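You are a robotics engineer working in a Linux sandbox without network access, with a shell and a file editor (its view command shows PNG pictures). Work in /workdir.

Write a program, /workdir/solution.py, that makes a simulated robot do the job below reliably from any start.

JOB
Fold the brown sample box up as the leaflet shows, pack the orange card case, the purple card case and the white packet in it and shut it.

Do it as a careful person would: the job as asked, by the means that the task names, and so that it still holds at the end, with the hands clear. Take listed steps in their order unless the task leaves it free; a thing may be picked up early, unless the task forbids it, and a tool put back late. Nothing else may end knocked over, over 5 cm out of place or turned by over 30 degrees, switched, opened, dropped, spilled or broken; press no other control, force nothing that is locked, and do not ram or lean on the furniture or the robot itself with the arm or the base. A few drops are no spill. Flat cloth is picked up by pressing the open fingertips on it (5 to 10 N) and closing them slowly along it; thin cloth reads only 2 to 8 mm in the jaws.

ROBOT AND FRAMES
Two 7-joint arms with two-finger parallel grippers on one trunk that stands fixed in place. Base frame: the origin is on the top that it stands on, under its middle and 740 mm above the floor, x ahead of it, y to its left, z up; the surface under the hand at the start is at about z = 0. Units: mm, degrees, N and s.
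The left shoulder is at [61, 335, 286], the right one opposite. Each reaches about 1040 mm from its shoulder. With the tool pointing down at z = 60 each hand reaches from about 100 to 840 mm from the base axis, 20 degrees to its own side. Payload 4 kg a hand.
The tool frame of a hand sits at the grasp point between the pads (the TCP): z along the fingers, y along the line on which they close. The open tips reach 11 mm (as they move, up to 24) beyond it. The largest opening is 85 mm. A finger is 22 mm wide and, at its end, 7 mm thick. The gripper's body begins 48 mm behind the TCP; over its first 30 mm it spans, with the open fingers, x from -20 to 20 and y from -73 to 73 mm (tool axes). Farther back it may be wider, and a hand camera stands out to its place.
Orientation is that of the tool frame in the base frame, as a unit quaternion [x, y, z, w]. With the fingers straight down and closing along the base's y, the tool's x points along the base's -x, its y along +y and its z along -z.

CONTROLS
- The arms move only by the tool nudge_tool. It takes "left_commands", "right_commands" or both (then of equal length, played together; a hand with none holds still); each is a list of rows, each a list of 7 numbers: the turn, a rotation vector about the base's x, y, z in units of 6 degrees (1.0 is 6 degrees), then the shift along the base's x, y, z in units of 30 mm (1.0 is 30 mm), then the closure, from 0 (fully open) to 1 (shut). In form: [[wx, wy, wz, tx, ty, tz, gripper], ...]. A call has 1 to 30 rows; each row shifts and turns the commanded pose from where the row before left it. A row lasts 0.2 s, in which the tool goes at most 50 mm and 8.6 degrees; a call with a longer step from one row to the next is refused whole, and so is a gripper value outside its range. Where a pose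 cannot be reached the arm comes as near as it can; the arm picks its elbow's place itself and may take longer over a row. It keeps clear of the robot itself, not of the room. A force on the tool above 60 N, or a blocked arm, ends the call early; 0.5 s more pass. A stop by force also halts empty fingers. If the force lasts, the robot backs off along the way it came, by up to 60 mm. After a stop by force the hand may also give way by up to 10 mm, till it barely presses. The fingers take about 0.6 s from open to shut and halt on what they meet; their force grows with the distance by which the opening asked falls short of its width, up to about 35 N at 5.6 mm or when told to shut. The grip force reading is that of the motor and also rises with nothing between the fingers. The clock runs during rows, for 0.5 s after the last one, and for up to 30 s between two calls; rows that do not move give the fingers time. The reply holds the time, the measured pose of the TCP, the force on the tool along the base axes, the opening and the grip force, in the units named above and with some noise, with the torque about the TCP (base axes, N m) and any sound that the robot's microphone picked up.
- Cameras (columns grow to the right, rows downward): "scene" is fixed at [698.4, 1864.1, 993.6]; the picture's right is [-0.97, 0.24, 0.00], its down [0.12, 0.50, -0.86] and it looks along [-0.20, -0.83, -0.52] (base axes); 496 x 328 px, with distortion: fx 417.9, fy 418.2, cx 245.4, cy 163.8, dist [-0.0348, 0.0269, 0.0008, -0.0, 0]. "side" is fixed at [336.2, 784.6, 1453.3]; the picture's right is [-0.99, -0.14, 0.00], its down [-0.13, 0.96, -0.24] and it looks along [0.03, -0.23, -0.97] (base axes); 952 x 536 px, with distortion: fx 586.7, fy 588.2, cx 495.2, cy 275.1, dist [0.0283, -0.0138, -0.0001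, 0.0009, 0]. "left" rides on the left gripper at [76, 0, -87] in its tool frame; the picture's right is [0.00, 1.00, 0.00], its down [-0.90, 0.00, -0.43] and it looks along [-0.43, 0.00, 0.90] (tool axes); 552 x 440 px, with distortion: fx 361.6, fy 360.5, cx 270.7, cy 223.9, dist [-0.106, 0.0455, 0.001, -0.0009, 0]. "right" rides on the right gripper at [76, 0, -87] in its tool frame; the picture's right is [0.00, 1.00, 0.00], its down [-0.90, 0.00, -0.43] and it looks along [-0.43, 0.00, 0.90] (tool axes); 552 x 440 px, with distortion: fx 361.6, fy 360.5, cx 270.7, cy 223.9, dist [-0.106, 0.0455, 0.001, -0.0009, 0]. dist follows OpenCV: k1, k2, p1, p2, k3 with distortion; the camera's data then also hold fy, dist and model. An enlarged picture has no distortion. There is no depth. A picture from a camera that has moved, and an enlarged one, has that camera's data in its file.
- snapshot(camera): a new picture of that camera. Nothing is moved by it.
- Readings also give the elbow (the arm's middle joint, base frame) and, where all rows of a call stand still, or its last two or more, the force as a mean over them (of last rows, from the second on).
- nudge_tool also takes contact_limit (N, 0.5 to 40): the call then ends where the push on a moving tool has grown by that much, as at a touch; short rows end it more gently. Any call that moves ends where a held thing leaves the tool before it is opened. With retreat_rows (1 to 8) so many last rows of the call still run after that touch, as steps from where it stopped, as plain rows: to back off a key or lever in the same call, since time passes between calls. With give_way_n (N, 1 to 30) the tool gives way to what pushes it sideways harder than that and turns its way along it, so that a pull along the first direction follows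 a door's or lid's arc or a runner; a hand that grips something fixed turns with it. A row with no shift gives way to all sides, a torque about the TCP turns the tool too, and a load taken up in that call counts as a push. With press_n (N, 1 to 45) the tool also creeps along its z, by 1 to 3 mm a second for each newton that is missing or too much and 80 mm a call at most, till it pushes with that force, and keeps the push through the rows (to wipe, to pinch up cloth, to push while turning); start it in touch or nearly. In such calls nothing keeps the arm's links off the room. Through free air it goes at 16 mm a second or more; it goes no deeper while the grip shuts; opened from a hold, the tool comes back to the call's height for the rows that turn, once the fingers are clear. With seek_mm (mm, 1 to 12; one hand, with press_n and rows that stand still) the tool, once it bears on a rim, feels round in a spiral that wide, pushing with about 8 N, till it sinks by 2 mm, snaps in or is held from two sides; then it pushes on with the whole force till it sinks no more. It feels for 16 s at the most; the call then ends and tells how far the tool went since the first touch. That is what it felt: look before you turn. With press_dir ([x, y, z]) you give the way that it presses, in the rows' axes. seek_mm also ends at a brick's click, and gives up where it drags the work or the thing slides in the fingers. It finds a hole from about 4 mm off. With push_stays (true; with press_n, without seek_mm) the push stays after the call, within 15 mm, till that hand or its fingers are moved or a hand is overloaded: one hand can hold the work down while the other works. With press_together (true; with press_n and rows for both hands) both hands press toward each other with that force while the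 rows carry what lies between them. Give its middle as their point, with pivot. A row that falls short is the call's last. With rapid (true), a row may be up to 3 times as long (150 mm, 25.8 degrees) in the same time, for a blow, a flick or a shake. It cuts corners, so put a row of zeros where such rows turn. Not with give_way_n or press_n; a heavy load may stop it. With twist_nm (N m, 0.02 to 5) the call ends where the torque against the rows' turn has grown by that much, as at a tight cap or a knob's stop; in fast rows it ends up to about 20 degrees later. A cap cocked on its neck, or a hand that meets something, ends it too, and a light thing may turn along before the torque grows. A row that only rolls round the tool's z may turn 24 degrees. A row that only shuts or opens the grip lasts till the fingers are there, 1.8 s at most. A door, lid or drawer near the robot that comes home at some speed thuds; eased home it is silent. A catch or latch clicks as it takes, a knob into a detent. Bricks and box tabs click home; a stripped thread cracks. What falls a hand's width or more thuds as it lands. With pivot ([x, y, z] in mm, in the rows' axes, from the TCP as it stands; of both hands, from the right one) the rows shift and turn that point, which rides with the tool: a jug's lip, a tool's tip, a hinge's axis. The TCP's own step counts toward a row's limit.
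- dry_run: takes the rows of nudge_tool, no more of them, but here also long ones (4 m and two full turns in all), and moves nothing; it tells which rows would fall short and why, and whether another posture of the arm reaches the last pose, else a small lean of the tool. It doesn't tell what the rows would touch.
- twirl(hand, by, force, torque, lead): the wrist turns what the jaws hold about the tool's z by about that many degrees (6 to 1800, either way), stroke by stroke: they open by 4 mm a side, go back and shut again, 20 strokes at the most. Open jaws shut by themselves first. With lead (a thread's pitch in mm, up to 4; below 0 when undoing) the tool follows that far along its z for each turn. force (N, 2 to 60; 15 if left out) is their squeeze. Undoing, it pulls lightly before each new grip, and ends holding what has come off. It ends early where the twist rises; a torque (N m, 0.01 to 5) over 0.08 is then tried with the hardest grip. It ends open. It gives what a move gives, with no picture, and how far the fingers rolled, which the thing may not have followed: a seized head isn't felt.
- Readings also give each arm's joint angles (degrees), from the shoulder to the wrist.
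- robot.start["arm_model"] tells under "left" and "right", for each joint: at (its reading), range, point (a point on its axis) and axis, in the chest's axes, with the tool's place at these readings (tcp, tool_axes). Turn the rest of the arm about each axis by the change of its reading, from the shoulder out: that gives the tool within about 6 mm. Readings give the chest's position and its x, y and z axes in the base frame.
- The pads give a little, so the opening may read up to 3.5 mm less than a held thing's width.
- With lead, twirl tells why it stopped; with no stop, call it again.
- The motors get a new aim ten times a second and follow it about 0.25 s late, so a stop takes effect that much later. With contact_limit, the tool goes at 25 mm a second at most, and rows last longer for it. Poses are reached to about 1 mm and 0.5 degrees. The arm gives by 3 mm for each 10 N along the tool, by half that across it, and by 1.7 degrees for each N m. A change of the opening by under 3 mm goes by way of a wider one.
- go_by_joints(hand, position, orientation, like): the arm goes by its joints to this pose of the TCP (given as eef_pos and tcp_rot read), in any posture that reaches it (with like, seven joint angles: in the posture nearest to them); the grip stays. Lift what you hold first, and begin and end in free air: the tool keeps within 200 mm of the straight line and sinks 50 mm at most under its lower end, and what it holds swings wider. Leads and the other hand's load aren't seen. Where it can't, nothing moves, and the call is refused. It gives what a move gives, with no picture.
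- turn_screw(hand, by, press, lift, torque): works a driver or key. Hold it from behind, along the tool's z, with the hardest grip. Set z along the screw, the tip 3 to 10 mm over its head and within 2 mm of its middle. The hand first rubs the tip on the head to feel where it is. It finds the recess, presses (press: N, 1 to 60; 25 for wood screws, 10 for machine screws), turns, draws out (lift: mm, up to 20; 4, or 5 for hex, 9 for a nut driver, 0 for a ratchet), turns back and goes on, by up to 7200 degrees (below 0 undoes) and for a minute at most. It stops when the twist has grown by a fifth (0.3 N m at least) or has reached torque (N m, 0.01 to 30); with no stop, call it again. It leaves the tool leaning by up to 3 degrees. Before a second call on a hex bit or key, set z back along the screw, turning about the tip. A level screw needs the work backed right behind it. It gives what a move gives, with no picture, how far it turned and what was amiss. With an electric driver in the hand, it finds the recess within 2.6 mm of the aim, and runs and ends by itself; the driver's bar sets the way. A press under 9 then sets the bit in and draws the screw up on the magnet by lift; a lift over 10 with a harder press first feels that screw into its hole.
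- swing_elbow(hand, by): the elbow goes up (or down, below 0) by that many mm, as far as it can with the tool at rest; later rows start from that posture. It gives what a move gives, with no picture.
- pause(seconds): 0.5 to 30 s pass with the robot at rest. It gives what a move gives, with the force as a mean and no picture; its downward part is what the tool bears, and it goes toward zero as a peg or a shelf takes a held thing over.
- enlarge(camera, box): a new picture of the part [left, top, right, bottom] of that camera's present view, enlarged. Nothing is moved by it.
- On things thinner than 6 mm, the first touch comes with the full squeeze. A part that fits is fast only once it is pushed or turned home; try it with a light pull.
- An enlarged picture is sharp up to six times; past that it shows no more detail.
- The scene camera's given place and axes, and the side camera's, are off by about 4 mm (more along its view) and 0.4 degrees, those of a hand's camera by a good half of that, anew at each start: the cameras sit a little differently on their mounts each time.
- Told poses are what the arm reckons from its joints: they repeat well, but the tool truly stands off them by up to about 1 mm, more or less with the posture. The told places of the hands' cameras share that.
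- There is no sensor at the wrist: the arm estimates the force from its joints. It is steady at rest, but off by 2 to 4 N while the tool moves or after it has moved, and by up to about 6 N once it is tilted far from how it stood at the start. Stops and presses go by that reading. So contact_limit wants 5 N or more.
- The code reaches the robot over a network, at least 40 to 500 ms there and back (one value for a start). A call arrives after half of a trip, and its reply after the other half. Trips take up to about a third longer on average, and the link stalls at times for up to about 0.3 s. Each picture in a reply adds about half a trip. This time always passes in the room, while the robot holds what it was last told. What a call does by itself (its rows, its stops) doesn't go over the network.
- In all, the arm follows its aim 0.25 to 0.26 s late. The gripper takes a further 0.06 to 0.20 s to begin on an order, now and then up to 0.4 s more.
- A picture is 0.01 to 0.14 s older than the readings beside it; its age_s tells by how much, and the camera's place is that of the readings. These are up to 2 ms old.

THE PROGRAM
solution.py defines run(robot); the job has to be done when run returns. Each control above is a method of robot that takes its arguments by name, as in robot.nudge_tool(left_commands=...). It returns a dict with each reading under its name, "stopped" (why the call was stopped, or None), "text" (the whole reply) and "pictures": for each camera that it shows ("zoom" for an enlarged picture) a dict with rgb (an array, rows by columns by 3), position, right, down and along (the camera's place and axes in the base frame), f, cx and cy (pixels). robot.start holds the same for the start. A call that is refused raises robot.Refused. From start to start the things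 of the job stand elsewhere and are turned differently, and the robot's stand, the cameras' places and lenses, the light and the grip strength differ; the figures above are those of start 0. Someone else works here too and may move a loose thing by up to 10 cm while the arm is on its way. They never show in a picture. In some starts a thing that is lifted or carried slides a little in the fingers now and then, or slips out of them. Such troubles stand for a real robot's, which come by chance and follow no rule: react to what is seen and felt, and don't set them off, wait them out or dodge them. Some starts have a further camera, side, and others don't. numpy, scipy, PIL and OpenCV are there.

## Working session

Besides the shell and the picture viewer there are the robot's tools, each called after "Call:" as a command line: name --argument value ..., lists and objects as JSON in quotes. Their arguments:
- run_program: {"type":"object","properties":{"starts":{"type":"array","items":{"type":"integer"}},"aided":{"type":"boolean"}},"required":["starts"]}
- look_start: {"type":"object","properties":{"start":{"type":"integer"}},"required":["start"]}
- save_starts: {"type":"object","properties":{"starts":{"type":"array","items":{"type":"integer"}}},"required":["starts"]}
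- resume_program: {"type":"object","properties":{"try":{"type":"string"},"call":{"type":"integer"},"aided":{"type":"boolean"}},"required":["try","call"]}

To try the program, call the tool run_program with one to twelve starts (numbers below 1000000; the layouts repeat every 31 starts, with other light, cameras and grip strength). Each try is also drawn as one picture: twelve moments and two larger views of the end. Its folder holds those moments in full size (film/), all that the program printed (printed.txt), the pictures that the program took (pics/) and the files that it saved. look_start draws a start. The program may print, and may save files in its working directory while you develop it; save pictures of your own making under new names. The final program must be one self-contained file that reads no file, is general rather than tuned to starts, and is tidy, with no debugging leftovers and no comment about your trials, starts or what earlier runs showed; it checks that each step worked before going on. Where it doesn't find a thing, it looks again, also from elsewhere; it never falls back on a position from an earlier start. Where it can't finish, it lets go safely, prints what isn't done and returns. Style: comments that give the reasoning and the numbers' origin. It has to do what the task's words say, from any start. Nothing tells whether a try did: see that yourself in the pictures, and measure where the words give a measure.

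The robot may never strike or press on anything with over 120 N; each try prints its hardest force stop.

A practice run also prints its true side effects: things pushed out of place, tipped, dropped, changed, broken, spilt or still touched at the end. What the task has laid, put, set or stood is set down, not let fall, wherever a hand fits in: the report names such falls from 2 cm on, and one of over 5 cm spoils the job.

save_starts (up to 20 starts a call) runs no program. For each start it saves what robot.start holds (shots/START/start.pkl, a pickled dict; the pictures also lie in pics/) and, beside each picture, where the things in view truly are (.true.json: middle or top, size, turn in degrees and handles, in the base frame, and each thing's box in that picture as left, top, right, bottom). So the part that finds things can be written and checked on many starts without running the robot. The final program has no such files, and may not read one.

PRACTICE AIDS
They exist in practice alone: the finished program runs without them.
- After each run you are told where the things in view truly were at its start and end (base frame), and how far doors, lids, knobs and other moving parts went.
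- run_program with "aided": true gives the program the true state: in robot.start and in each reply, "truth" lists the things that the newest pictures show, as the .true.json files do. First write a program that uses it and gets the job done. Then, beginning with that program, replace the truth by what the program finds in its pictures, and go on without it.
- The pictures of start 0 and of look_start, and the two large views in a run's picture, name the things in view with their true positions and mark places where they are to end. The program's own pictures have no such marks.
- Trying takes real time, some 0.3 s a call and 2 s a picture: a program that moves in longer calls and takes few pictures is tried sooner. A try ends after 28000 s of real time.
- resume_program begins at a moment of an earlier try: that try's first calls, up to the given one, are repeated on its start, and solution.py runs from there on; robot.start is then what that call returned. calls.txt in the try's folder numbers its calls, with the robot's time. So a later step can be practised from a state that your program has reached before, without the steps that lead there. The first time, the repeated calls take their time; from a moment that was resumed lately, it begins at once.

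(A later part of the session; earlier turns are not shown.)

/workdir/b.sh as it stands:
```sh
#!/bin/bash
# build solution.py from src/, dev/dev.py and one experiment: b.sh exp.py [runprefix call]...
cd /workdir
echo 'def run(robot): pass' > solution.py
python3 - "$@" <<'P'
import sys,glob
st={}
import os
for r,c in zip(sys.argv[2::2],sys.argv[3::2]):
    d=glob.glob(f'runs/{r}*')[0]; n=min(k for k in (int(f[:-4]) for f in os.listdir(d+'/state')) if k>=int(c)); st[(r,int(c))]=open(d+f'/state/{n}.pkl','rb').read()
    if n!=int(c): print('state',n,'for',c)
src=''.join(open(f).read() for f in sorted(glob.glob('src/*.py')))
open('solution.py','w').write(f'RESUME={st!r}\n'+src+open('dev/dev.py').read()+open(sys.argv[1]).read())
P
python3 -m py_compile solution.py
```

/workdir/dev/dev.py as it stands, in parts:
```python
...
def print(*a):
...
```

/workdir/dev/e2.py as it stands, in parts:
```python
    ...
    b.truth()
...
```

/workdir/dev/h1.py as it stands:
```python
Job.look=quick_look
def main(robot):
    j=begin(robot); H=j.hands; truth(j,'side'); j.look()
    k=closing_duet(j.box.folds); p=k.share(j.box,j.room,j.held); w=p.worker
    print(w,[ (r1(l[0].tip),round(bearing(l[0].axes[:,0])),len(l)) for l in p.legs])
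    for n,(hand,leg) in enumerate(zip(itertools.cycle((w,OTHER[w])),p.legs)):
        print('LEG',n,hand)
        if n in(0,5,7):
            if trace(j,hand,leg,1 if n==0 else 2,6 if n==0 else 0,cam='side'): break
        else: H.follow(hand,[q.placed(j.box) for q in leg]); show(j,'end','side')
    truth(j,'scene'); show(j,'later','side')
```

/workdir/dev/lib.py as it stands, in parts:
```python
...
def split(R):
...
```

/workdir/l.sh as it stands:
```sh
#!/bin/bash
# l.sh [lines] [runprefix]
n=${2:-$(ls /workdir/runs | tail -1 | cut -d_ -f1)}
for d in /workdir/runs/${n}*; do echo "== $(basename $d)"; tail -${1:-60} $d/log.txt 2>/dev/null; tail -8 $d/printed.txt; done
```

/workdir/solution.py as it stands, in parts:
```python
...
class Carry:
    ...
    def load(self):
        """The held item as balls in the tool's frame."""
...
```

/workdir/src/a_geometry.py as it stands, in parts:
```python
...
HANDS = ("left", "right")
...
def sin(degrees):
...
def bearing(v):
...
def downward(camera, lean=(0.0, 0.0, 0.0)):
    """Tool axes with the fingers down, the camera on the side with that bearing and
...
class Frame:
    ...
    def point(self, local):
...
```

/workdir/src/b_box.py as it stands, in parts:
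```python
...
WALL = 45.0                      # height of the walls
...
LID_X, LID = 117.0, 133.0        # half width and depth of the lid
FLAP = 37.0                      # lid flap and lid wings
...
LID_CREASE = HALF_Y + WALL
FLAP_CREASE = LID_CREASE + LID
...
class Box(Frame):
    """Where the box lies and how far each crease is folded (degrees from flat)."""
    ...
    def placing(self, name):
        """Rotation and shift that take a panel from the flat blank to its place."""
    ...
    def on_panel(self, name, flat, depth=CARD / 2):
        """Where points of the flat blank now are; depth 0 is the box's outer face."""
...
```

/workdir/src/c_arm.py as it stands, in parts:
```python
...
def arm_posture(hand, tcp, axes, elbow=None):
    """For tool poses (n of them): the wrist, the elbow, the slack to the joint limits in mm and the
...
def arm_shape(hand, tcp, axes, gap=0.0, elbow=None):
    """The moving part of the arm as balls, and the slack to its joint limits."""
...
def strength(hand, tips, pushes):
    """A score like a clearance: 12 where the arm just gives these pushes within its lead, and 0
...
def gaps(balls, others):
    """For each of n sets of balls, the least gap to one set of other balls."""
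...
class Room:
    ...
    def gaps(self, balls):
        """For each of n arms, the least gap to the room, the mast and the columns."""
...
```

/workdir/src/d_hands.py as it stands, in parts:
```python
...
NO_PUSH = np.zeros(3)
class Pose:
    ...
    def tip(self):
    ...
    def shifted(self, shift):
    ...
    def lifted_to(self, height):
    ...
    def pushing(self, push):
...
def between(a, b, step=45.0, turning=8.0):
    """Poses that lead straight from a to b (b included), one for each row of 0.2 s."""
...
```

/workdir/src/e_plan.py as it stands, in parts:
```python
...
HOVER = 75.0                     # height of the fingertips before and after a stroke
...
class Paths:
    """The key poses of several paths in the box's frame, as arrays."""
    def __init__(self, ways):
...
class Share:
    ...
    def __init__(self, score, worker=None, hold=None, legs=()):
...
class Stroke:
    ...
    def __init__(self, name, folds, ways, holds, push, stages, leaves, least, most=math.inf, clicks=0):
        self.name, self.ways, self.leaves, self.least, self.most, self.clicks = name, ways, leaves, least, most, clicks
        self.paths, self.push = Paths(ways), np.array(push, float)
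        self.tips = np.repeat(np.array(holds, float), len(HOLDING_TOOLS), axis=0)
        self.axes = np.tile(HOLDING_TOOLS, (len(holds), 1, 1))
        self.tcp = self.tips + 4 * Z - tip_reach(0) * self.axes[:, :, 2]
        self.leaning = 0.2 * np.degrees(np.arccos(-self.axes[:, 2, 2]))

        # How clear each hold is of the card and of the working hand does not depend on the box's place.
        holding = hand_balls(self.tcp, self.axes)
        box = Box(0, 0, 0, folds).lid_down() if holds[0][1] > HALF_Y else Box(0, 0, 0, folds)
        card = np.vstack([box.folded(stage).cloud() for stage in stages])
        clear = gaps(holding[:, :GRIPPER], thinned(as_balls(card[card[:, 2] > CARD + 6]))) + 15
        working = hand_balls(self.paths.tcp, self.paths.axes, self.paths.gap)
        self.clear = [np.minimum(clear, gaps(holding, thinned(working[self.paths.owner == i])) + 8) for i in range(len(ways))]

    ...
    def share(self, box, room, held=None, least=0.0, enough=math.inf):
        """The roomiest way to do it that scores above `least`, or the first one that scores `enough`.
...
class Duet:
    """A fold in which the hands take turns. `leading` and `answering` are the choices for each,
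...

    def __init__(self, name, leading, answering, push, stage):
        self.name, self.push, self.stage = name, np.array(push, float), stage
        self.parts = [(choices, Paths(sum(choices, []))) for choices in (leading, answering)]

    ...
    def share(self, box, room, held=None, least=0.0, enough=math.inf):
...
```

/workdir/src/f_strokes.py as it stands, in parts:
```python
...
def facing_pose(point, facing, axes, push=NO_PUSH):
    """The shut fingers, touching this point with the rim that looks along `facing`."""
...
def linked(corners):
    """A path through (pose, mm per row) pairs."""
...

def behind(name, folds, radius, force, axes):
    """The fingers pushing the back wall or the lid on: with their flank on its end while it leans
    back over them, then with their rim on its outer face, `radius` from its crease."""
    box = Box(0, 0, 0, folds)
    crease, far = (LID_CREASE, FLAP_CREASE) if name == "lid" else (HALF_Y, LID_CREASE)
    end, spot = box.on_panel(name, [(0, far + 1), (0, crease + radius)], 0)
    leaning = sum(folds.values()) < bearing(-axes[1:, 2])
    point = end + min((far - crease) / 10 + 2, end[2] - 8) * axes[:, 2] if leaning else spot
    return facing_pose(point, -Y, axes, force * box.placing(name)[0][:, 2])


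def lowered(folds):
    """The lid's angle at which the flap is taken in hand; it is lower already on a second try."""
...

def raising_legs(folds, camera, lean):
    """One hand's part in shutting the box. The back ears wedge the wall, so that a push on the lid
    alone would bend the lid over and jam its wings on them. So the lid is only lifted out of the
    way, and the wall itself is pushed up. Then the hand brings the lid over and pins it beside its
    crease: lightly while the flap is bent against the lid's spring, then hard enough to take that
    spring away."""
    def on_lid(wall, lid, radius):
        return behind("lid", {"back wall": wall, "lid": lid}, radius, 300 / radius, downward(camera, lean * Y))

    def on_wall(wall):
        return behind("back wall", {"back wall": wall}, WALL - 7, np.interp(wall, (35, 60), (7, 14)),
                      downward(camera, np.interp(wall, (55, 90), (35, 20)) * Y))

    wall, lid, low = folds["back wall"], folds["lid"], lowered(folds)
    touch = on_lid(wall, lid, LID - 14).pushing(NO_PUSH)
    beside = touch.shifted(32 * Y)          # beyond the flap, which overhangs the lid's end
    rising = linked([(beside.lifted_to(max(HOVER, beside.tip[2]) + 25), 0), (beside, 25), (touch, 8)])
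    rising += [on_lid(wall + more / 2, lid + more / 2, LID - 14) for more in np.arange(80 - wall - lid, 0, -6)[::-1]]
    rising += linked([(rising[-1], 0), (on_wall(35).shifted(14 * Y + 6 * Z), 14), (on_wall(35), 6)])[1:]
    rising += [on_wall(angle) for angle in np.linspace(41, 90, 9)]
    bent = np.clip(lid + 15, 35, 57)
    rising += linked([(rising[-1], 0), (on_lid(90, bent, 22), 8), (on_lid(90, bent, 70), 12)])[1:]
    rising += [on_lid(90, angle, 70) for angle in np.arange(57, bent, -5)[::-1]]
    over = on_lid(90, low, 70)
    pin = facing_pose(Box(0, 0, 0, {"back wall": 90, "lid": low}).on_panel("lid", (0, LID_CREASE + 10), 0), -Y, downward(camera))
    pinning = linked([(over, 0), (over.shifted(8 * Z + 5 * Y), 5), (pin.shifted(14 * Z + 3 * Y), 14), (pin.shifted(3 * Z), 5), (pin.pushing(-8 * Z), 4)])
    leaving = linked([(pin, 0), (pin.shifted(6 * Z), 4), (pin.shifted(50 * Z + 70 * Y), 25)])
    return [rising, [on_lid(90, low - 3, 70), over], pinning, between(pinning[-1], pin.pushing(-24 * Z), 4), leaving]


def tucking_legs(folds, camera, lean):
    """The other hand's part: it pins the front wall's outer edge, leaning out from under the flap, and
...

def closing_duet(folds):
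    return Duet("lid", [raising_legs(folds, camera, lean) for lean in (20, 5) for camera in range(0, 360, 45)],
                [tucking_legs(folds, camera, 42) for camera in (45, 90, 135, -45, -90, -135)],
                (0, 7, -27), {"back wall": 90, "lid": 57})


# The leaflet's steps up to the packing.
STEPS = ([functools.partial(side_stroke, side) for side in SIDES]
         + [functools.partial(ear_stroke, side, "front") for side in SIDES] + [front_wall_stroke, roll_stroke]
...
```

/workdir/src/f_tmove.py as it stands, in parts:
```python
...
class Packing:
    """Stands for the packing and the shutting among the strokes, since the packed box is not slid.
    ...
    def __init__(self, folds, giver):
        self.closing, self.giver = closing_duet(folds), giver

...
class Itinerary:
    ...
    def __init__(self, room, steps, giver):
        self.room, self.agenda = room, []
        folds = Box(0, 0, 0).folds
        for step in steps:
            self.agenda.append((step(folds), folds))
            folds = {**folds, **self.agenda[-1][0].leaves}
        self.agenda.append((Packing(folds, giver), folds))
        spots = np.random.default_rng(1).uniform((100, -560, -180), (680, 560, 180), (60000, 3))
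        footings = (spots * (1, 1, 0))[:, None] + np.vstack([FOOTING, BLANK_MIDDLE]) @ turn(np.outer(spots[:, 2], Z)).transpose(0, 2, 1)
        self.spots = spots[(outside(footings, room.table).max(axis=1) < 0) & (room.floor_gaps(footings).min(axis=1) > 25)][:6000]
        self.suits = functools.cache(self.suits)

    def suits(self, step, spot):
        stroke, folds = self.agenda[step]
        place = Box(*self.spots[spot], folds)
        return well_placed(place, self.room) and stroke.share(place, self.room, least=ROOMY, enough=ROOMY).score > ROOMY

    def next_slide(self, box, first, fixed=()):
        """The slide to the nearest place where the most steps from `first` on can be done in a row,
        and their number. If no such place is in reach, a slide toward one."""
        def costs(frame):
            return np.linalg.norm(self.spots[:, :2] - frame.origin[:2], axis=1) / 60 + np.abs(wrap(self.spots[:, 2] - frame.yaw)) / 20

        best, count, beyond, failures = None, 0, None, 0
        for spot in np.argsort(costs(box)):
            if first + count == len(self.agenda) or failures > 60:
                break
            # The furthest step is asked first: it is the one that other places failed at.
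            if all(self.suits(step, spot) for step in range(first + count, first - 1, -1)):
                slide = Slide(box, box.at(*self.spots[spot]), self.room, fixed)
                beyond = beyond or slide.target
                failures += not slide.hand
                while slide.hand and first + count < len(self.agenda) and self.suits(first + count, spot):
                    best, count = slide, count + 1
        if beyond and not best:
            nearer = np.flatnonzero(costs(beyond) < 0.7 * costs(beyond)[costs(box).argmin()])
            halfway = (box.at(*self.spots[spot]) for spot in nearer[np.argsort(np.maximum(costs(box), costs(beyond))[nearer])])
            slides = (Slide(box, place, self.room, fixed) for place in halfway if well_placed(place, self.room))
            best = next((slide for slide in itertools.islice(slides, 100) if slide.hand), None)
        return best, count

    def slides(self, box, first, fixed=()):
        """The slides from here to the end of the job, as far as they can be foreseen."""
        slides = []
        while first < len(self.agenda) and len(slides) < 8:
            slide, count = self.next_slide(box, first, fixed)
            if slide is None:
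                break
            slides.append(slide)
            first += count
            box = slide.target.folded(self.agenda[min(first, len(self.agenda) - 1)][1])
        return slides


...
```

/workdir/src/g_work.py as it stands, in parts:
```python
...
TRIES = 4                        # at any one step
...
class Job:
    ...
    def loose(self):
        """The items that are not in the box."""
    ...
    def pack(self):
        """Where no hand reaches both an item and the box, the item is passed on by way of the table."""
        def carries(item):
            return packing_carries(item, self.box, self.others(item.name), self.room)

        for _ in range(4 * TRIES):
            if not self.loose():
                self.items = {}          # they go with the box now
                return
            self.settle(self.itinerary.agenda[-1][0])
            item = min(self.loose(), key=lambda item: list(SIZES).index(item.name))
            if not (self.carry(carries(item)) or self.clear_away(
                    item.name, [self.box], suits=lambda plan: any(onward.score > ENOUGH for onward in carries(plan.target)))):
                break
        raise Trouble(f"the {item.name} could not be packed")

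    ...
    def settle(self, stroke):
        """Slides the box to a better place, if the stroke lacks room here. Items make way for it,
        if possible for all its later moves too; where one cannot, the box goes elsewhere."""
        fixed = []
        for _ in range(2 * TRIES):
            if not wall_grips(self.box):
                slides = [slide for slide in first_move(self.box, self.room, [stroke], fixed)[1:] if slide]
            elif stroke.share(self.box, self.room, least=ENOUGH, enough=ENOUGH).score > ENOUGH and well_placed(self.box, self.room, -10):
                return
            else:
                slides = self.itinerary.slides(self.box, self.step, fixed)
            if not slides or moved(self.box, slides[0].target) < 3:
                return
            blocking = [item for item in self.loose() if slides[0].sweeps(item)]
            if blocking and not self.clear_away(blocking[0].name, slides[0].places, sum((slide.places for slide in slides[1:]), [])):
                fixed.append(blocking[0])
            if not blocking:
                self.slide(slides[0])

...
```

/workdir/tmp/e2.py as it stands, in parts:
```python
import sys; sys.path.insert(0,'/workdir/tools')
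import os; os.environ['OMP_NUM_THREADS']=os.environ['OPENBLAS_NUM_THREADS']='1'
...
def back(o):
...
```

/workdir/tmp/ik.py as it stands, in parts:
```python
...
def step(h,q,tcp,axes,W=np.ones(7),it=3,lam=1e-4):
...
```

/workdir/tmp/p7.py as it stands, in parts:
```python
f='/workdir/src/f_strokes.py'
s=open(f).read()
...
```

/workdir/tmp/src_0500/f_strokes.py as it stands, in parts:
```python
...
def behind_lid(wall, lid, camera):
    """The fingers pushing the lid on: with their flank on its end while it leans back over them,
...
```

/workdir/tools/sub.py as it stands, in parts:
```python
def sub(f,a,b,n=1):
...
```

```bash
cd /workdir; cat > tmp/e1.py <<'E'
f='/workdir/src/f_strokes.py'
s=open(f).read()
a=s.index('def raising_legs('); b=s.index('    over = on_lid(90, low, 70)')
s=s[:a]+'''def raising_legs(folds, camera, lean):
    """One hand's part in shutting the box. The two creases are alike, so that a push on the lid
    alone may bend the lid over first and jam its wings on the back ears. So the lid is only lifted
    out of the way, and the wall itself is pushed up. Then the hand brings the lid over and pins it
    beside its crease: lightly while the flap is bent against the lid's spring, then hard enough to
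    take that spring away."""
    def on_lid(wall, lid, radius):
        return behind("lid", {"back wall": wall, "lid": lid}, radius, 400 / radius, axes)

    def on_wall(wall):
        return behind("back wall", {"back wall": wall}, WALL - 7, np.interp(wall, (30, 50, 90), (4, 13, 15)), axes)

    wall, lid, low, axes = folds["back wall"], folds["lid"], lowered(folds), downward(camera, lean * Y)
    touch = on_lid(wall, lid, LID - 14).pushing(NO_PUSH)
    beside = touch.shifted(32 * Y)          # beyond the flap, which overhangs the lid's end
    rising = linked([(beside.lifted_to(max(HOVER, beside.tip[2]) + 25), 0), (beside, 25), (touch, 8)])
    rising += [on_lid(wall + 0.6 * more, lid + 0.4 * more, LID - 14) for more in np.arange(88 - wall - lid, 0, -6)[::-1]]
    rising += linked([(rising[-1], 0), (on_wall(30).shifted(14 * Y + 8 * Z), 14), (on_wall(30), 6)])[1:]
    rising += [on_wall(angle) for angle in np.linspace(36, 90, 10)]
    bent = np.clip(lid + 15, 45, 57)
    rising += linked([(rising[-1], 0), (on_lid(90, bent, 0).pushing(rising[-1].push), 8), (on_lid(90, bent, 30), 10), (on_lid(90, bent, 70), 12)])[1:]
    rising += [on_lid(90, angle, 70) for angle in np.arange(57, bent, -5)[::-1]]
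'''+s[b:]
s=s.replace('radius, 400 / radius, axes)','radius, 400 / max(radius, 30), axes)').replace('on_lid(90, bent, 0).pushing(rising[-1].push)','on_lid(90, bent, 0)')
s=s.replace('''    return Duet("lid", [raising_legs(folds, camera, lean) for lean in (20, 5) for camera in range(0, 360, 45)],''',
'''    """The hand behind the wall must leave the lid room to stand upright; its knuckles and its camera take the most."""
    tools = [(camera, 25) for camera in range(-45, 226, 45)] + [(camera, 12) for camera in (45, 90, 135, -45, -135)]
    return Duet("lid", [raising_legs(folds, *tool) for tool in tools],''')
open(f,'w').write(s)
E
python3 tmp/e1.py; cat >> tmp/e2.py <<'E'
        k=closing_duet({**B.folds,'back wall':9,'lid':5,'lid flap':51}); print('nominal',k.share(B,D['room']).score)
        P=k.parts[0][1]; tcp,axes=B.point(P.tcp),B.axes@P.axes
        for h in HANDS:
          for part in k.parts:
            P=part[1]; tcp,axes=B.point(P.tcp),B.axes@P.axes; n=len(part[0][0])
            f=[np.minimum.reduceat(v,P.firsts).reshape(-1,n).min(1).round().astype(int).tolist() for v in (arm_posture(h,tcp,axes)[2],strength(h,tcp,P.push),D['room'].gaps(arm_shape(h,tcp,axes)[0]))]
            print(h,*f,sep='\n   ')
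E
timeout 200 python3 tmp/e2.py
```

```text
0 [339. 343.   0.] 143 8 0 0 None None
left [4, 4] [-15, 23]
right [0, 0] [-26, None]
nominal 0.0
left
   [-59, -40, -21, -15, -15, -15, -15, -31, -31, -31, -60, -31]
   [170, 170, 170, 170, 170, 170, 170, 170, 170, 170, 170, 170]
   [55, 46, 21, 7, 55, 55, 50, 46, 31, 70, 70, 80]
left
   [-52, -30, 23, 23, 23, 23]
   [446, 446, 446, 446, 446, 446]
   [90, 107, 90, 90, 77, 90]
right
   [-39, -40, -39, -39, -59, -58, -43, -17, -28, -59, -17, -17]
   [66, 65, 66, 66, 66, 65, 66, 66, 66, 66, 66, 66]
   [37, 37, 21, 7, 37, 37, 37, 37, 31, 37, 37, 37]
right
   [-323, -323, -323, -323, -323, -323]
   [328, 328, 328, 328, 328, 328]
   [5, 5, 5, 5, 5, 5]
6 [339. 343.   0.] 143 9 0 0 None None
left [4, 4] [-16, 23]
right [0, 0] [-24, None]
nominal 0.0
left
   [-59, -39, -22, -16, -16, -17, -16, -31, -31, -31, -60, -31]
   [171, 170, 171, 170, 171, 170, 171, 171, 170, 171, 171, 171]
   [55, 45, 21, 5, 55, 54, 50, 47, 30, 69, 69, 80]
left
   [-52, -31, 23, 23, 23, 23]
   [446, 446, 446, 446, 446, 446]
   [90, 107, 90, 90, 77, 90]
right
   [-38, -39, -38, -38, -57, -58, -45, -16, -27, -60, -16, -16]
   [66, 65, 66, 66, 66, 65, 66, 66, 66, 66, 66, 66]
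   [55, 45, 21, 5, 55, 54, 50, 47, 30, 69, 69, 80]
right
   [-322, -322, -322, -322, -322, -322]
   [328, 328, 328, 328, 328, 328]
   [78, 78, 78, 78, 77, 78]
7 [ 355. -150.    0.] 77 11 0 12 left (-136, array([ 0.  , -0.21, -0.98]), 58)
12 [226. -21.   0.] -132 8 0 0 None None
left [5, 0] [-10, None]
right [9, 5] [26, 33]
nominal 0.0
left
   [-70, -64, -70, -69, -70, -64, -70, -8, -7, -8, -8, -8]
   [115, 117, 115, 116, 115, 117, 115, 115, 116, 115, 115, 115]
   [84, 81, 84, 89, 84, 81, 84, 98, 105, 98, 98, 98]
left
   [-94, -94, -94, -94, -94, -94]
   [452, 452, 452, 452, 452, 452]
   [-10, -10, -10, -10, -10, -10]
right
   [-60, -55, 26, 26, 26, 26, 26, 26, 26, 26, -60, 26]
   [145, 145, 145, 145, 145, 145, 145, 145, 145, 145, 145, 145]
   [84, 81, 84, 89, 84, 81, 84, 98, 105, 98, 98, 98]
right
   [-59, -12, 41, 41, 41, 41]
   [436, 436, 436, 436, 436, 436]
   [30, 29, 33, 15, 29, 30]
14 [ 353. -305.    0.] 36 9 0 0 None None
left [0, 0] [-43, None]
right [9, 4] [-4, 26]
nominal 0.0
left
   [-55, -54, -59, -48, -48, -49, -48, -55, -35, -36, -36, -36]
   [74, 72, 74, 73, 74, 72, 74, 74, 73, 74, 74, 74]
   [42, 56, 44, 25, 1, 56, 44, 58, 42, 28, 70, 58]
left
   [-297, -297, -297, -297, -297, -297]
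   [335, 335, 335, 335, 335, 335]
   [90, 107, 90, 90, 77, 90]
right
   [-4, -4, -4, -4, -4, -54, -59, -15, -15, -15, -15, -58]
   [164, 164, 164, 164, 164, 164, 164, 164, 164, 164, 164, 164]
   [42, 56, 44, 25, 1, 56, 44, 58, 42, 28, 70, 58]
right
   [26, -25, -56, 26, 26, 26]
   [445, 445, 445, 445, 445, 445]
   [90, 107, 90, 90, 77, 90]
25 [337. 343.   0.] 143 9 0 0 None None
left [4, 4] [-16, 23]
right [0, 0] [-25, None]
nominal 0.0
left
   [-58, -40, -21, -16, -16, -17, -16, -31, -31, -31, -60, -31]
   [171, 170, 171, 171, 171, 170, 171, 171, 171, 171, 171, 171]
   [53, 44, 20, 5, 53, 53, 49, 46, 30, 68, 68, 79]
left
   [-52, -31, 23, 23, 23, 23]
   [446, 446, 446, 446, 446, 446]
   [90, 107, 90, 90, 77, 90]
right
   [-38, -39, -38, -39, -58, -59, -43, -17, -27, -60, -17, -17]
   [66, 65, 66, 66, 66, 65, 66, 66, 66, 66, 66, 66]
   [53, 44, 20, 5, 53, 53, 49, 46, 30, 68, 68, 79]
right
   [-322, -322, -322, -322, -322, -322]
   [328, 328, 328, 328, 328, 328]
   [76, 76, 76, 76, 76, 76]
1 [334. 381.   0.] 152 8 0 0 None None
left [5, 4] [-12, 23]
right [0, 0] [-26, None]
nominal 0.0
left
   [-58, -43, -17, -13, -13, -12, -13, -29, -29, -29, -60, -29]
   [170, 169, 170, 170, 170, 169, 170, 170, 170, 170, 170, 170]
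   [74, 50, 41, 56, 84, 81, 79, 65, 74, 98, 76, 98]
left
   [-55, -30, 23, 23, 23, 23]
   [446, 446, 446, 446, 446, 446]
   [90, 107, 90, 90, 77, 90]
right
   [-64, -66, -64, -65, -64, -66, -64, -16, -46, -16, -16, -16]
   [58, 57, 58, 58, 58, 57, 58, 58, 58, 58, 58, 58]
   [74, 50, 41, 56, 84, 81, 79, 65, 74, 98, 76, 98]
right
   [-362, -362, -362, -362, -362, -362]
   [319, 319, 319, 319, 319, 319]
   [90, 107, 90, 90, 77, 90]
3 [227.   9.   0.] -127 13 0 21 left (90, array([ 0.  , -0.21, -0.98]), 58)
13 [ 496. -223.    0.] 43 8 0 0 None None
left [0, 0] [None, None]
right [9, 5] [35, 35]
nominal 0.0
left
   [-68, -71, -68, -69, -68, -71, -68, -45, -50, -45, -45, -45]
   [73, 71, 73, 72, 73, 71, 73, 73, 72, 73, 73, 73]
   [84, 81, 84, 89, 84, 81, 84, 98, 105, 98, 98, 98]
left
   [-305, -305, -305, -305, -305, -305]
   [333, 333, 333, 333, 333, 333]
   [90, 107, 90, 90, 77, 90]
right
   [56, 56, 56, 56, -10, -55, -60, 35, 35, -10, 35, -42]
   [125, 125, 125, 125, 125, 125, 125, 125, 125, 125, 125, 125]
   [84, 81, 84, 89, 84, 81, 84, 98, 105, 98, 98, 98]
right
   [53, 2, -54, 53, 53, 53]
   [407, 407, 407, 407, 407, 407]
   [90, 107, 90, 90, 77, 90]
16 [ 502. -216.    0.] 48 7 0 0 None None
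left [0, 0] [None, None]
right [9, 5] [35, 31]
nominal 0.0
left
   [-56, -57, -58, -56, -56, -57, -56, -40, -40, -40, -40, -40]
   [73, 71, 73, 73, 73, 71, 73, 73, 73, 73, 73, 73]
   [84, 81, 84, 89, 84, 81, 84, 98, 105, 98, 98, 98]
left
   [-301, -301, -301, -301, -301, -301]
   [334, 334, 334, 334, 334, 334]
   [90, 107, 90, 90, 77, 90]
right
   [45, 45, 45, 45, -19, -55, -60, 28, 28, -19, 28, -38]
   [125, 124, 125, 125, 125, 124, 125, 125, 125, 125, 125, 125]
   [84, 81, 84, 89, 84, 81, 84, 98, 105, 98, 98, 98]
right
   [31, 1, -52, 31, 31, 31]
   [404, 404, 404, 404, 404, 404]
   [90, 107, 90, 90, 77, 90]
```

```bash
cd /workdir; cat > tmp/e1.py <<'E'
f='/workdir/src/f_strokes.py'
s=open(f).read()
s=s.replace("np.interp(wall, (30, 50, 90), (4, 13, 15)), axes)","np.interp(wall, (30, 50, 90), (4, 13, 15)),\n                      downward(camera, (lean + np.interp(wall, (60, 90), (10, 0))) * Y))")
s=s.replace("tools = [(camera, 25) for camera in range(-45, 226, 45)] + [(camera, 12) for camera in (45, 90, 135, -45, -135)]","tools = [(camera, 18) for camera in range(-45, 226, 45)] + [(camera, 4) for camera in (45, 90, 135, -45, -135)]")
open(f,'w').write(s)
E
python3 tmp/e1.py; head -n -8 tmp/e2.py > tmp/e2b.py; timeout 200 python3 tmp/e2b.py
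cat > tmp/e4.py <<'E'
import pickle,os
src=open('/workdir/runs/078_start13/solution.py').read().split('# ---- development only')[0]; exec(src)
exec('def back'+open('/workdir/tmp/e2.py').read().split('def back')[1].split('for s,c in')[0])
D=back(pickle.load(open('/workdir/runs/078_start13/state/421.pkl','rb'))[2]); B=D['box']
for f in ({},{'back wall':9,'lid':5,'lid flap':51}):
    k=closing_duet({**B.folds,**f}); print(k.share(B,D['room']).score)
    P=k.parts[0][1]; tcp,axes=B.point(P.tcp),B.axes@P.axes; sl=arm_posture('left',tcp,axes)[2]
    for c in (8,12,13): print(np.round(sl[P.owner==5*c]).astype(int).tolist())
E
timeout 100 python3 tmp/e4.py
```

```text
  File "/workdir/tmp/e2b.py", line 14
    if not p.worker:
IndentationError: expected an indented block after 'if' statement on line 14
Traceback (most recent call last):
  File "/workdir/tmp/e4.py", line 4, in <module>
    D=back(pickle.load(open('/workdir/runs/078_start13/state/421.pkl','rb'))[2]); B=D['box']
                       ~~~~^^^^^^^^^^^^^^^^^^^^^^^^^^^^^^^^^^^^^^^^^^^^^^^^
FileNotFoundError: [Errno 2] No such file or directory: '/workdir/runs/078_start13/state/421.pkl'
```

```bash
cd /workdir; head -n 13 tmp/e2.py > tmp/e2b.py; timeout 200 python3 tmp/e2b.py; sed -i 's/421.pkl/422.pkl/' tmp/e4.py; timeout 100 python3 tmp/e4.py
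```

```text
0 [339. 343.   0.] 143 8 0 22 right (-45, array([ 0.  , -0.07, -1.  ]), 60)
6 [339. 343.   0.] 143 9 0 23 right (-45, array([ 0.  , -0.07, -1.  ]), 60)
7 [ 355. -150.    0.] 77 11 0 12 left (-135, array([ 0.  , -0.07, -1.  ]), 59)
12 [226. -21.   0.] -132 8 0 14 left (45, array([ 0.  , -0.07, -1.  ]), 60)
14 [ 353. -305.    0.] 36 9 0 7 left (-135, array([ 0.  , -0.07, -1.  ]), 60)
25 [337. 343.   0.] 143 9 0 22 right (-45, array([ 0.  , -0.07, -1.  ]), 60)
1 [334. 381.   0.] 152 8 0 7 right (-45, array([ 0.  , -0.07, -1.  ]), 60)
3 [227.   9.   0.] -127 13 0 26 left (90, array([ 0.  , -0.07, -1.  ]), 59)
13 [ 496. -223.    0.] 43 8 0 2 left (-135, array([ 0.  , -0.07, -1.  ]), 60)
16 [ 502. -216.    0.] 48 7 0 2 left (-135, array([ 0.  , -0.07, -1.  ]), 59)
0.0
[60, 29, 0, 15, 59, 88, 106, 107, 108, 109, 89, 73, 66]
[60, 29, 0, 15, 59, 88, 113, 133, 132, 119, 89, 73, 66]
[58, 26, -4, 31, 56, 86, 110, 133, 154, 125, 95, 79, 72]
19.313954541441603
[60, 26, 20, 59, 88, 106, 107, 108, 109, 89, 73, 66]
[60, 26, 20, 59, 88, 113, 133, 132, 119, 89, 73, 66]
[58, 23, 17, 57, 86, 110, 133, 154, 125, 95, 79, 72]
```

```bash
cd /workdir; cat > tmp/e1.py <<'E'
import sys; sys.path.insert(0,'/workdir/tools')
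from sub import sub
sub('/workdir/src/e_plan.py','''        self.paths, self.push = Paths(ways), np.array(push, float)
''','''        self.folds, self.paths, self.push = folds, Paths(ways), np.array(push, float)
''')
sub('/workdir/src/e_plan.py','''    def __init__(self, name, leading, answering, push, stage):
        self.name, self.push, self.stage = name, np.array(push, float), stage''','''    def __init__(self, name, folds, leading, answering, push, stage):
        self.name, self.folds, self.push, self.stage = name, folds, np.array(push, float), stage''')
sub('/workdir/src/f_strokes.py','Duet("lid", [raising','Duet("lid", folds, [raising')
f='/workdir/src/f_tmove.py'
sub(f,'self.closing, self.giver = closing_duet(folds), giver','self.folds, self.closing, self.giver = folds, closing_duet(folds), giver')
sub(f,'''            self.agenda.append((step(folds), folds))
            folds = {**folds, **self.agenda[-1][0].leaves}
        self.agenda.append((Packing(folds, giver), folds))''','''            self.agenda.append(step(folds))
            folds = {**folds, **self.agenda[-1].leaves}
        self.agenda.append(Packing(folds, giver))''')
sub(f,'''    def suits(self, step, spot):
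        stroke, folds = self.agenda[step]
        place = Box(*self.spots[spot], folds)''','''    def suits(self, stroke, spot):
        place = Box(*self.spots[spot], stroke.folds)''')
sub(f,'self.suits(step, spot) for','self.suits(self.agenda[step], spot) for')
sub(f,'self.suits(first + count, spot)','self.suits(self.agenda[first + count], spot)')
sub(f,'len(self.agenda) - 1)][1])','len(self.agenda) - 1)].folds)')
f='/workdir/src/g_work.py'
sub(f,'''                slides = self.itinerary.slides(self.box, self.step, fixed)
''','''                self.itinerary.agenda[self.step] = stroke        # as the folds really stand
                slides = self.itinerary.slides(self.box, self.step, fixed)
''')
sub(f,'''        for _ in range(4 * TRIES):
            if not self.loose():''','''        packing = Packing(self.box.folds, self.itinerary.agenda[-1].giver)
        for _ in range(4 * TRIES):
            if not self.loose():''')
sub(f,'self.settle(self.itinerary.agenda[-1][0])','self.settle(packing)')
E
python3 tmp/e1.py; timeout 100 python3 tmp/e2b.py | head -2; ./b.sh dev/h1.py 078_start0 514
```

```text
0 [339. 343.   0.] 143 8 0 22 right (-45, array([ 0.  , -0.07, -1.  ]), 60)
6 [339. 343.   0.] 143 9 0 23 right (-45, array([ 0.  , -0.07, -1.  ]), 60)
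```

```bash
cd /workdir; sed -i 's/1 if n==0 else 2,6 if n==0 else 0/3,6 if n==0 else 0/' dev/h1.py; ./b.sh dev/h1.py 078_start0 514
```

```text
(no output)
```

Call:
resume_program --try "078_start0" --call 514 --aided true

```text
start 0: the program ran to its end; ended at 689 s after 52 calls; force stops 0; side effects: none; picture: runs/080_start0/film.png
truly, at the start (base frame, mm): brown sample box middle [246.0, 448.0, 2.0], turned -115.0 degrees; orange card case middle [462.0, 703.0, 9.0], turned 139.0 degrees; brown sample box inside top [247.0, 447.0, 3.0], turned -115.0 degrees; purple card case middle [647.0, 402.0, 9.0], turned -30.0 degrees; white packet middle [598.0, 247.0, 10.0], turned -86.0 degrees; leaflet middle [349.0, -71.0, 133.0], turned -148.0 degrees; brown sample box left lid wing middle [471.0, 492.0, 2.0], turned to 0.0 degrees (shut 90.0, open 0.0); brown sample box lid middle [412.0, 371.0, 2.0], turned to -0.0 degrees (shut 90.0, open 0.0); brown sample box left back ear middle [391.0, 540.0, 2.0], turned to 0.0 degrees (shut 90.0, open 0.0); brown sample box back wall middle [331.0, 409.0, 2.0], turned to -0.0 degrees (shut 90.0, open 0.0); brown sample box lid flap middle [489.0, 336.0, 2.0], turned to 0.0 degrees (shut 90.0, open 0.0); brown sample box left side middle [306.0, 579.0, 2.0], turned to 0.0 degrees (shut 90.0, open 0.0); brown sample box right lid wing middle [358.0, 248.0, 2.0], turned to 0.0 degrees (shut 90.0, open 0.0); brown sample box right back ear middle [270.0, 278.0, 2.0], turned to 0.0 degrees (shut 90.0, open 0.0); brown sample box left front ear middle [218.0, 619.0, 2.0], turned to -0.0 degrees (shut 90.0, open 0.0); brown sample box front wall middle [160.0, 488.0, 2.0], turned to -0.0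 degrees (shut 90.0, open 0.0)
truly, at the end (base frame, mm): brown sample box middle [365.0, 376.0, 2.0], turned 141.0 degrees; orange card case middle [412.0, 334.0, 12.0], turned -39.0 degrees; brown sample box inside top [364.0, 375.0, 3.0], turned 141.0 degrees; purple card case middle [314.0, 412.0, 12.0], turned 141.0 degrees; white packet middle [361.0, 371.0, 13.0], turned 141.0 degrees; brown sample box wall top middle [408.0, 429.0, 47.0], turned to 86.6 degrees (shut 90.0, open 0.0); brown sample box lid middle [307.0, 306.0, 101.0], turned to 51.6 degrees (shut 90.0, open 0.0); brown sample box lid flap middle [325.0, 328.0, 174.0], turned to 55.6 degrees (shut 90.0, open 0.0); brown sample box front wall middle [410.0, 432.0, 24.0], turned to 89.3 degrees (shut 90.0, open 0.0); brown sample box back wall middle [310.0, 309.0, 18.0], turned to 48.1 degrees (shut 90.0, open 0.0); brown sample box left lid wing middle [409.0, 245.0, 101.0], turned to 86.7 degrees (shut 90.0, open 0.0); brown sample box right lid wing middle [224.0, 396.0, 101.0], turned to 74.4 degrees (shut 90.0, open 0.0); brown sample box right side middle [270.0, 454.0, 24.0], turned to 89.0 degrees (shut 90.0, open 0.0); brown sample box left side middle [459.0, 299.0, 24.0], turned to 89.6 degrees (shut 90.0, open 0.0); brown sample box right back ear middle [246.0, 383.0, 24.0], turned to 85.7 degrees (shut 90.0, open 0.0); brown sample box left back ear middle [395.0, 261.0, 24.0], turned to 86.3 degrees (shut 90.0, open 0.0)
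truly, parts that move: brown sample box left lid wing turns from 90 (shut) to 0 (open) degrees: 0 at the start, 0 to 87.8 on the way, 86.7 at the end; brown sample box lid turns from 90 (shut) to 0 (open) degrees: -0 at the start, -0.7 to 94.7 on the way, 51.6 at the end; brown sample box left back ear turns from 90 (shut) to 0 (open) degrees: 0 at the start, 0 to 98.9 on the way, 86.3 at the end; brown sample box back wall turns from 90 (shut) to 0 (open) degrees: -0 at the start, -0.1 to 90.4 on the way, 48.1 at the end; brown sample box lid flap turns from 90 (shut) to 0 (open) degrees: 0 at the start, 0 to 104.6 on the way, 55.6 at the end; brown sample box left side turns from 90 (shut) to 0 (open) degrees: 0 at the start, 0 to 90.1 on the way, 89.6 at the end; brown sample box right lid wing turns from 90 (shut) to 0 (open) degrees: 0 at the start, 0 to 86.6 on the way, 74.4 at the end; brown sample box right back ear turns from 90 (shut) to 0 (open) degrees: 0 at the start, 0 to 89.8 on the way, 85.7 at the end
```

```bash
cd /workdir; ./l.sh 70 | cut -c1-200 | sed -E 's/ box \[[^]]*\] y[-0-9.]+//; s/ lead [0-9]+ //'
```

```text
== 080_start0
resume ('078_start0', 514)
right [([0, 292, 100], -45, 60), ([0, -72, 48], -143, 10), ([0, 24, 82], -45, 2), ([0, -95, 123], -143, 8), ([0, 22, 79], -45, 13), ([0, -78, 86], -143, 7), ([0, 76, 52], -45, 3), ([0, -67, 72], -136,
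LEG 0 right
[516] ready t=628 FW=90 WT=87 BW=8 FL=54 LS=90 LBE=83 LW=88 RS=90 RBE=84 RW=87 | l [1.0, -72.6, 46.0] f[-1, -5, 15] | r [0.7, 285.7, 100.6] f[0, 0, 0]
[517] 6 d[0.0, 0.0] 0.0 BW=7 FL=69 | r [-0.3, 284.4, 9.8] f[0, 2, 0]
[518] 9 aim [0.0, 260.0, 9.3] p[0, 0, 0] d[0.0, 0.0] 0.0 FL=105 | r [-0.3, 262.1, 9.2] f[-2, 7, 1]
[519] 12 aim [-0.0, 250.6, 47.1] p[0, -1, 3] d[0.0, 0.0] 0.0 BW=17 LID=4 FL=91 | r [-0.1, 253.1, 49.3] f[0, 6, 2]
[520] 15 aim [-0.0, 226.2, 91.1] p[0, -2, 3] d[0.0, 0.0] 0.0 BW=29 LID=10 FL=72 | r [-0.1, 227.8, 95.1] f[-2, 8, 3]
[521] 18 aim [0.0, 190.3, 126.1] p[0, -3, 2] d[0.0, 0.0] 0.0 BW=44 LID=13 FL=57 LBE=86 RBE=86 | r [0.0, 189.4, 128.7] f[-2, 5, 1]
[522] 21 aim [0.0, 146.0, 149.0] p[0, -3, 1] d[0.0, 0.0] 0.0 BW=61 LID=12 FL=55 LBE=88 RBE=88 | r [0.2, 144.4, 150.8] f[-1, 5, 2]
[523] 24 aim [0.0, 116.4, 144.6] p[0, -3, 0] d[0.0, 0.0] 0.0 BW=73 LID=9 LBE=88 RBE=88 | r [-0.5, 115.2, 145.7] f[-1, 1, 0]
[524] 27 aim [-0.0, 122.4, 107.8] p[0, -2, 0] d[0.2, 0.1] -0.1 BW=29 LID=64 FL=64 LBE=84 RBE=85 | r [0.3, 120.5, 112.5] f[-1, 3, 6]
[525] 30 aim [0.0, 128.4, 70.9] p[0, -1, 0] d[0.3, 0.2] 0.0 BW=-0 LID=95 | r [0.6, 122.0, 87.5] f[-2, 1, 21]
[526] 33 aim [0.0, 134.4, 34.2] p[0, 0, 0] d[0.3, 0.2] 0.0 BW=22 LID=74 FL=56 | r [1.1, 134.9, 36.3] f[0, 3, 1]
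[527] 36 aim [0.0, 129.4, 17.9] p[0, -1, 2] d[0.5, 0.4] 0.0 BW=8 LID=92 FL=57 | r [1.1, 128.1, 22.1] f[0, 2, 4]
[528] 39 aim [0.0, 119.9, 18.1] p[0, -4, 5] d[0.5, 0.4] 0.0 BW=11 LID=93 FL=56 LBE=87 RBE=86 | r [1.2, 123.1, 23.2] f[-1, 11, 4]
[529] 42 aim [0.0, 110.0, 28.6] p[0, -11, 8] d[0.6, -1.5] -0.4 BW=41 LID=74 LBE=86 RW=84 | r [1.9, 107.7, 43.0] f[-1, 16, 10]
[530] 45 aim [0.0, 98.1, 36.3] p[0, -13, 4] d[0.8, -1.7] -0.3 BW=61 LID=62 LBE=87 RBE=87 RW=82 | r [1.9, 93.9, 52.2] f[0, 19, 17]
[531] 48 aim [0.0, 85.2, 38.6] p[0, -15, 0] d[1.0, -3.7] -0.5 BW=77 LID=53 LBE=89 RS=89 RBE=88 RW=75 | r [2.5, 78.3, 56.3] f[-2, 13, 20]
[532] 51 aim [-0.0, 77.7, 53.8] p[0, -9, -9] d[1.0, -3.7] -0.4 BW=80 LID=51 | r [1.7, 77.8, 54.6] f[0, 9, 10]
[533] 54 aim [0.0, 56.5, 75.0] p[0, -8, -8] d[0.9, -3.6] -0.4 BW=90 LID=43 RBE=90 | r [-1.0, 57.7, 70.1] f[1, 5, 1]
[534] 57 aim [0.0, 35.3, 96.2] p[0, -4, -4] d[0.8, -3.4] -0.5 BW=89 LID=44 | r [0.4, 36.4, 93.1] f[1, 6, 1]
[535] 60 aim [-0.0, 25.8, 85.0] p[0, -3, -5] d[1.9, -4.8] -1.2  | r [0.9, 32.3, 92.3] f[-3, 24, 17]
LEG 1 left
[537] end t=656 FW=89 WT=87 BW=90 LID=44 FL=55 LS=90 LBE=90 LW=87 RS=89 RBE=90 RW=74 | l [0.0, -95.1, 122.9] f[0, 0, 0] | r [1.5, 25.3, 90.7] f[-1, 7, 9]
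LEG 2 right
[539] end t=657 FW=89 WT=87 BW=90 LID=44 FL=55 LS=90 LBE=90 LW=87 RS=89 RBE=90 RW=74 | l [0.0, -95.0, 123.0] f[0, 0, 0] | r [0.7, 20.9, 85.6] f[0, 5, 10]
LEG 3 left
[541] end t=660 FW=89 WT=87 BW=90 LID=44 FL=55 LS=90 LBE=90 LW=87 RS=89 RBE=90 RW=74 | l [0.1, -79.0, 87.7] f[0, 2, 0] | r [0.6, 20.7, 85.5] f[0, 5, 10]
LEG 4 right
[543] end t=663 FW=89 WT=87 BW=37 LID=75 FL=55 LS=90 LBE=85 LW=87 RS=89 RBE=85 RW=74 | l [0.1, -79.0, 87.8] f[0, 2, -1] | r [-0.2, 78.5, 47.0] f[0, 1, 2]
LEG 5 left
[544] ready t=663 FW=89 WT=87 BW=37 LID=75 FL=55 LS=90 LBE=85 LW=87 RS=89 RBE=84 RW=74 | l [0.1, -79.0, 87.8] f[0, 2, -1] | r [-0.2, 78.5, 47.0] f[0, 1, 2]
[545] 3 aim [0.0, -75.2, 77.5] p[0, 4, -2] d[-0.0, -41.8] -2.5  | l [0.2, -71.8, 77.0] f[-1, -1, 0]
[546] 6 aim [-0.0, -70.0, 73.4] p[0, 5, -2] d[-0.0, -41.8] -2.5  | l [0.2, -66.9, 72.8] f[0, -2, -1]
[547] 9 aim [0.0, -67.4, 72.0] p[0, 5, -2] d[-0.2, -41.7] -2.5  | l [0.2, -64.4, 71.0] f[-1, -3, 0]
LEG 6 right
[549] end t=668 FW=89 WT=87 BW=32 LID=80 FL=55 LS=90 LBE=85 LW=87 RS=89 RBE=84 RW=74 | l [0.2, -64.4, 70.8] f[-1, -3, 0] | r [0.0, 79.6, 40.2] f[2, 1, 10]
LEG 7 left
[550] ready t=668 FW=89 WT=87 BW=32 LID=80 FL=55 LS=90 LBE=85 LW=87 RS=89 RBE=84 RW=74 | l [0.2, -64.4, 70.8] f[-1, -3, 0] | r [0.0, 79.6, 40.2] f[2, 1, 10]
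[551] 3 aim [-0.0, -68.5, 66.0] p[0, 5, -2] d[-0.3, -41.5] -2.4 LBE=87 | l [0.7, -65.6, 64.8] f[-2, -1, 1]
[552] 6 aim [0.0, -69.7, 58.5] p[0, 5, -2] d[-0.3, -41.5] -2.4 LBE=90 | l [0.2, -65.9, 57.9] f[0, -1, 0]
[553] 9 aim [0.0, -70.8, 50.6] p[0, 5, -1] d[-0.3, -41.5] -2.4 LBE=93 | l [0.2, -66.9, 50.2] f[-1, -1, 1]
[554] 12 aim [0.0, -75.7, 47.3] p[0, 3, -1] d[-0.2, -41.7] -2.3 LBE=95 | l [0.2, -73.4, 47.4] f[-2, -2, 0]
[555] 15 aim [0.0, -82.2, 47.3] p[0, 1, 0] d[-0.2, -41.7] -2.3  | l [0.5, -82.1, 47.7] f[-2, 0, 0]
[556] 18 aim [-0.0, -84.4, 77.3] p[0, 0, 0] d[-0.2, -41.7] -2.3 LBE=97 | l [0.1, -84.7, 78.3] f[-3, -1, 0]
[557] 21 aim [-0.0, -59.5, 96.5] p[0, 0, 0] d[-0.2, -41.7] -2.3 LBE=98 | l [-0.3, -60.1, 97.3] f[0, -1, 1]
[558] 24 aim [-0.0, -47.0, 83.7] p[0, 0, 0] d[-0.2, -41.7] -2.3  | l [0.5, -46.5, 84.0] f[-2, -1, 0]
[559] 27 aim [-0.0, -47.0, 73.5] p[0, 0, 0] d[-0.3, -41.8] -2.2  | l [0.2, -47.2, 74.5] f[-3, -1, 0]
[560] 30 aim [-0.0, -47.0, 66.7] p[0, 0, 0] d[-0.5, -41.9] -2.2  | l [0.1, -47.0, 67.4] f[-3, -1, 1]
LEG 8 right
[562] end t=682 FW=89 WT=87 BW=48 LID=52 FL=56 LS=90 LBE=86 LW=87 RS=89 RBE=86 RW=74 | l [0.1, -47.1, 67.4] f[-3, -1, 0] | r [0.0, 146.3, 103.1] f[-1, 2, 0]
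LEG 9 left
[564] end t=689 FW=89 WT=87 BW=48 LID=52 FL=56 LS=90 LBE=86 LW=87 RS=89 RBE=86 RW=74 | l [-0.4, -67.7, 99.3] f[-3, -1, 0] | r [-0.1, 146.2, 102.6] f[0, 3, 0]
[566] later t=689 FW=89 WT=87 BW=48 LID=52 FL=56 LS=90 LBE=86 LW=87 RS=89 RBE=86 RW=74 | l [-0.4, -67.7, 99.3] f[-3, -1, 0] | r [-0.1, 146.2, 102.6] f[0, 3, 0]
```

```bash
cd /workdir; cat > tmp/e1.py <<'E'
f='/workdir/src/f_strokes.py'
s=open(f).read()
a=s.index('def behind('); b=s.index('    pin = facing_pose(Box(0, 0, 0, {"back wall": 90, "lid": low})')
s=s[:a]+'''def behind_lid(wall, lid, radius, axes):
    """The fingers pushing the lid on: with their flank on its end, or on the flap if that is met
    first, while it leans back over them; then with their rim on its outer face."""
    box = Box(0, 0, 0, {"back wall": wall, "lid": lid})
    upright = bearing(-axes[1:, 2])
    end, spot = box.on_panel("lid", [(0, FLAP_CREASE + 1), (0, LID_CREASE + radius)], 0)
    flap = max(0.0, FLAP * sin(upright - 68 - (wall + lid) / 2)) * Y
    point = end + flap + min(LID - radius, end[2] - 8) * axes[:, 2] if wall + lid < upright else spot
    return facing_pose(point, -Y, axes, 300 / radius * box.placing("lid")[0][:, 2])


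def lowered(folds):
    """The lid's angle at which the flap is taken in hand; it is lower already on a second try."""
    return np.clip(folds["lid"] + 16, 63, 70)


def raising_legs(folds, camera, lean):
    """One hand's part in shutting the box: it raises the back wall, brings the lid over, and then
    pins it beside its crease: lightly while the flap is bent against the lid's spring, then hard
    enough to take that spring away. Till the wall stands, the fingers keep to the lid's end. Sliding
    inward they would drag the wall down, and the lid would bend over and jam its wings on the ears."""
    wall, lid, low, axes = folds["back wall"], folds["lid"], lowered(folds), downward(camera, lean * Y)
    far, near = LID - 15, 70
    touch = behind_lid(wall, lid, far, axes).pushing(NO_PUSH)
    beside = touch.shifted(28 * Y)          # beyond the flap, which overhangs the lid's end
    bent = np.clip(lid + 12, 14, low)
    rising = linked([(beside.lifted_to(max(HOVER, beside.tip[2]) + 25), 0), (beside, 25), (touch, 8)])
    rising += [behind_lid(angle, np.interp(angle, (wall, 90), (lid, bent)), far, axes) for angle in np.arange(90, wall, -5)[::-1]]
    rising += [behind_lid(90, angle, np.interp(angle, (38, 57), (far, 85)), axes) for angle in np.arange(57, bent, -4)[::-1]]
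    rising += between(rising[-1], behind_lid(90, max(57, bent), near, axes), 8)
    over = behind_lid(90, low, near, axes)
'''+s[b:]
s=s.replace("[on_lid(90, low - 3, 70), over]","between(rising[-1], over, 4)")
a=s.index('def closing_duet('); b=s.index('# The leaflet')
s=s[:a]+'''def closing_duet(folds):
    """Neither hand turns its knuckles toward the flap, which would catch in them."""
    cameras = (45, 90, 135, -45, -90, -135)
    return Duet("lid", folds, [raising_legs(folds, camera, lean) for lean in (18, 4) for camera in cameras],
                [tucking_legs(folds, camera, 42) for camera in cameras], (0, 7, -27), {"back wall": 90, "lid": 57})


'''+s[b:]
open(f,'w').write(s)
E
python3 tmp/e1.py; timeout 100 python3 tmp/e2b.py;  ./b.sh dev/h1.py 078_start0 514
```

```text
0 [339. 343.   0.] 143 8 0 20 right (-45, array([ 0.  , -0.07, -1.  ]), 39)
6 [339. 343.   0.] 143 9 0 21 right (-45, array([ 0.  , -0.07, -1.  ]), 39)
7 [ 355. -150.    0.] 77 11 0 12 left (-135, array([ 0.  , -0.07, -1.  ]), 38)
12 [226. -21.   0.] -132 8 0 14 left (45, array([ 0.  , -0.07, -1.  ]), 39)
14 [ 353. -305.    0.] 36 9 0 5 left (-90, array([ 0.  , -0.07, -1.  ]), 39)
25 [337. 343.   0.] 143 9 0 21 right (-45, array([ 0.  , -0.07, -1.  ]), 39)
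1 [334. 381.   0.] 152 8 0 0 None None
3 [227.   9.   0.] -127 13 0 26 left (90, array([ 0.  , -0.07, -1.  ]), 38)
13 [ 496. -223.    0.] 43 8 0 0 left (-90, array([ 0.  , -0.07, -1.  ]), 39)
16 [ 502. -216.    0.] 48 7 0 0 left (-90, array([ 0.  , -0.07, -1.  ]), 39)
```

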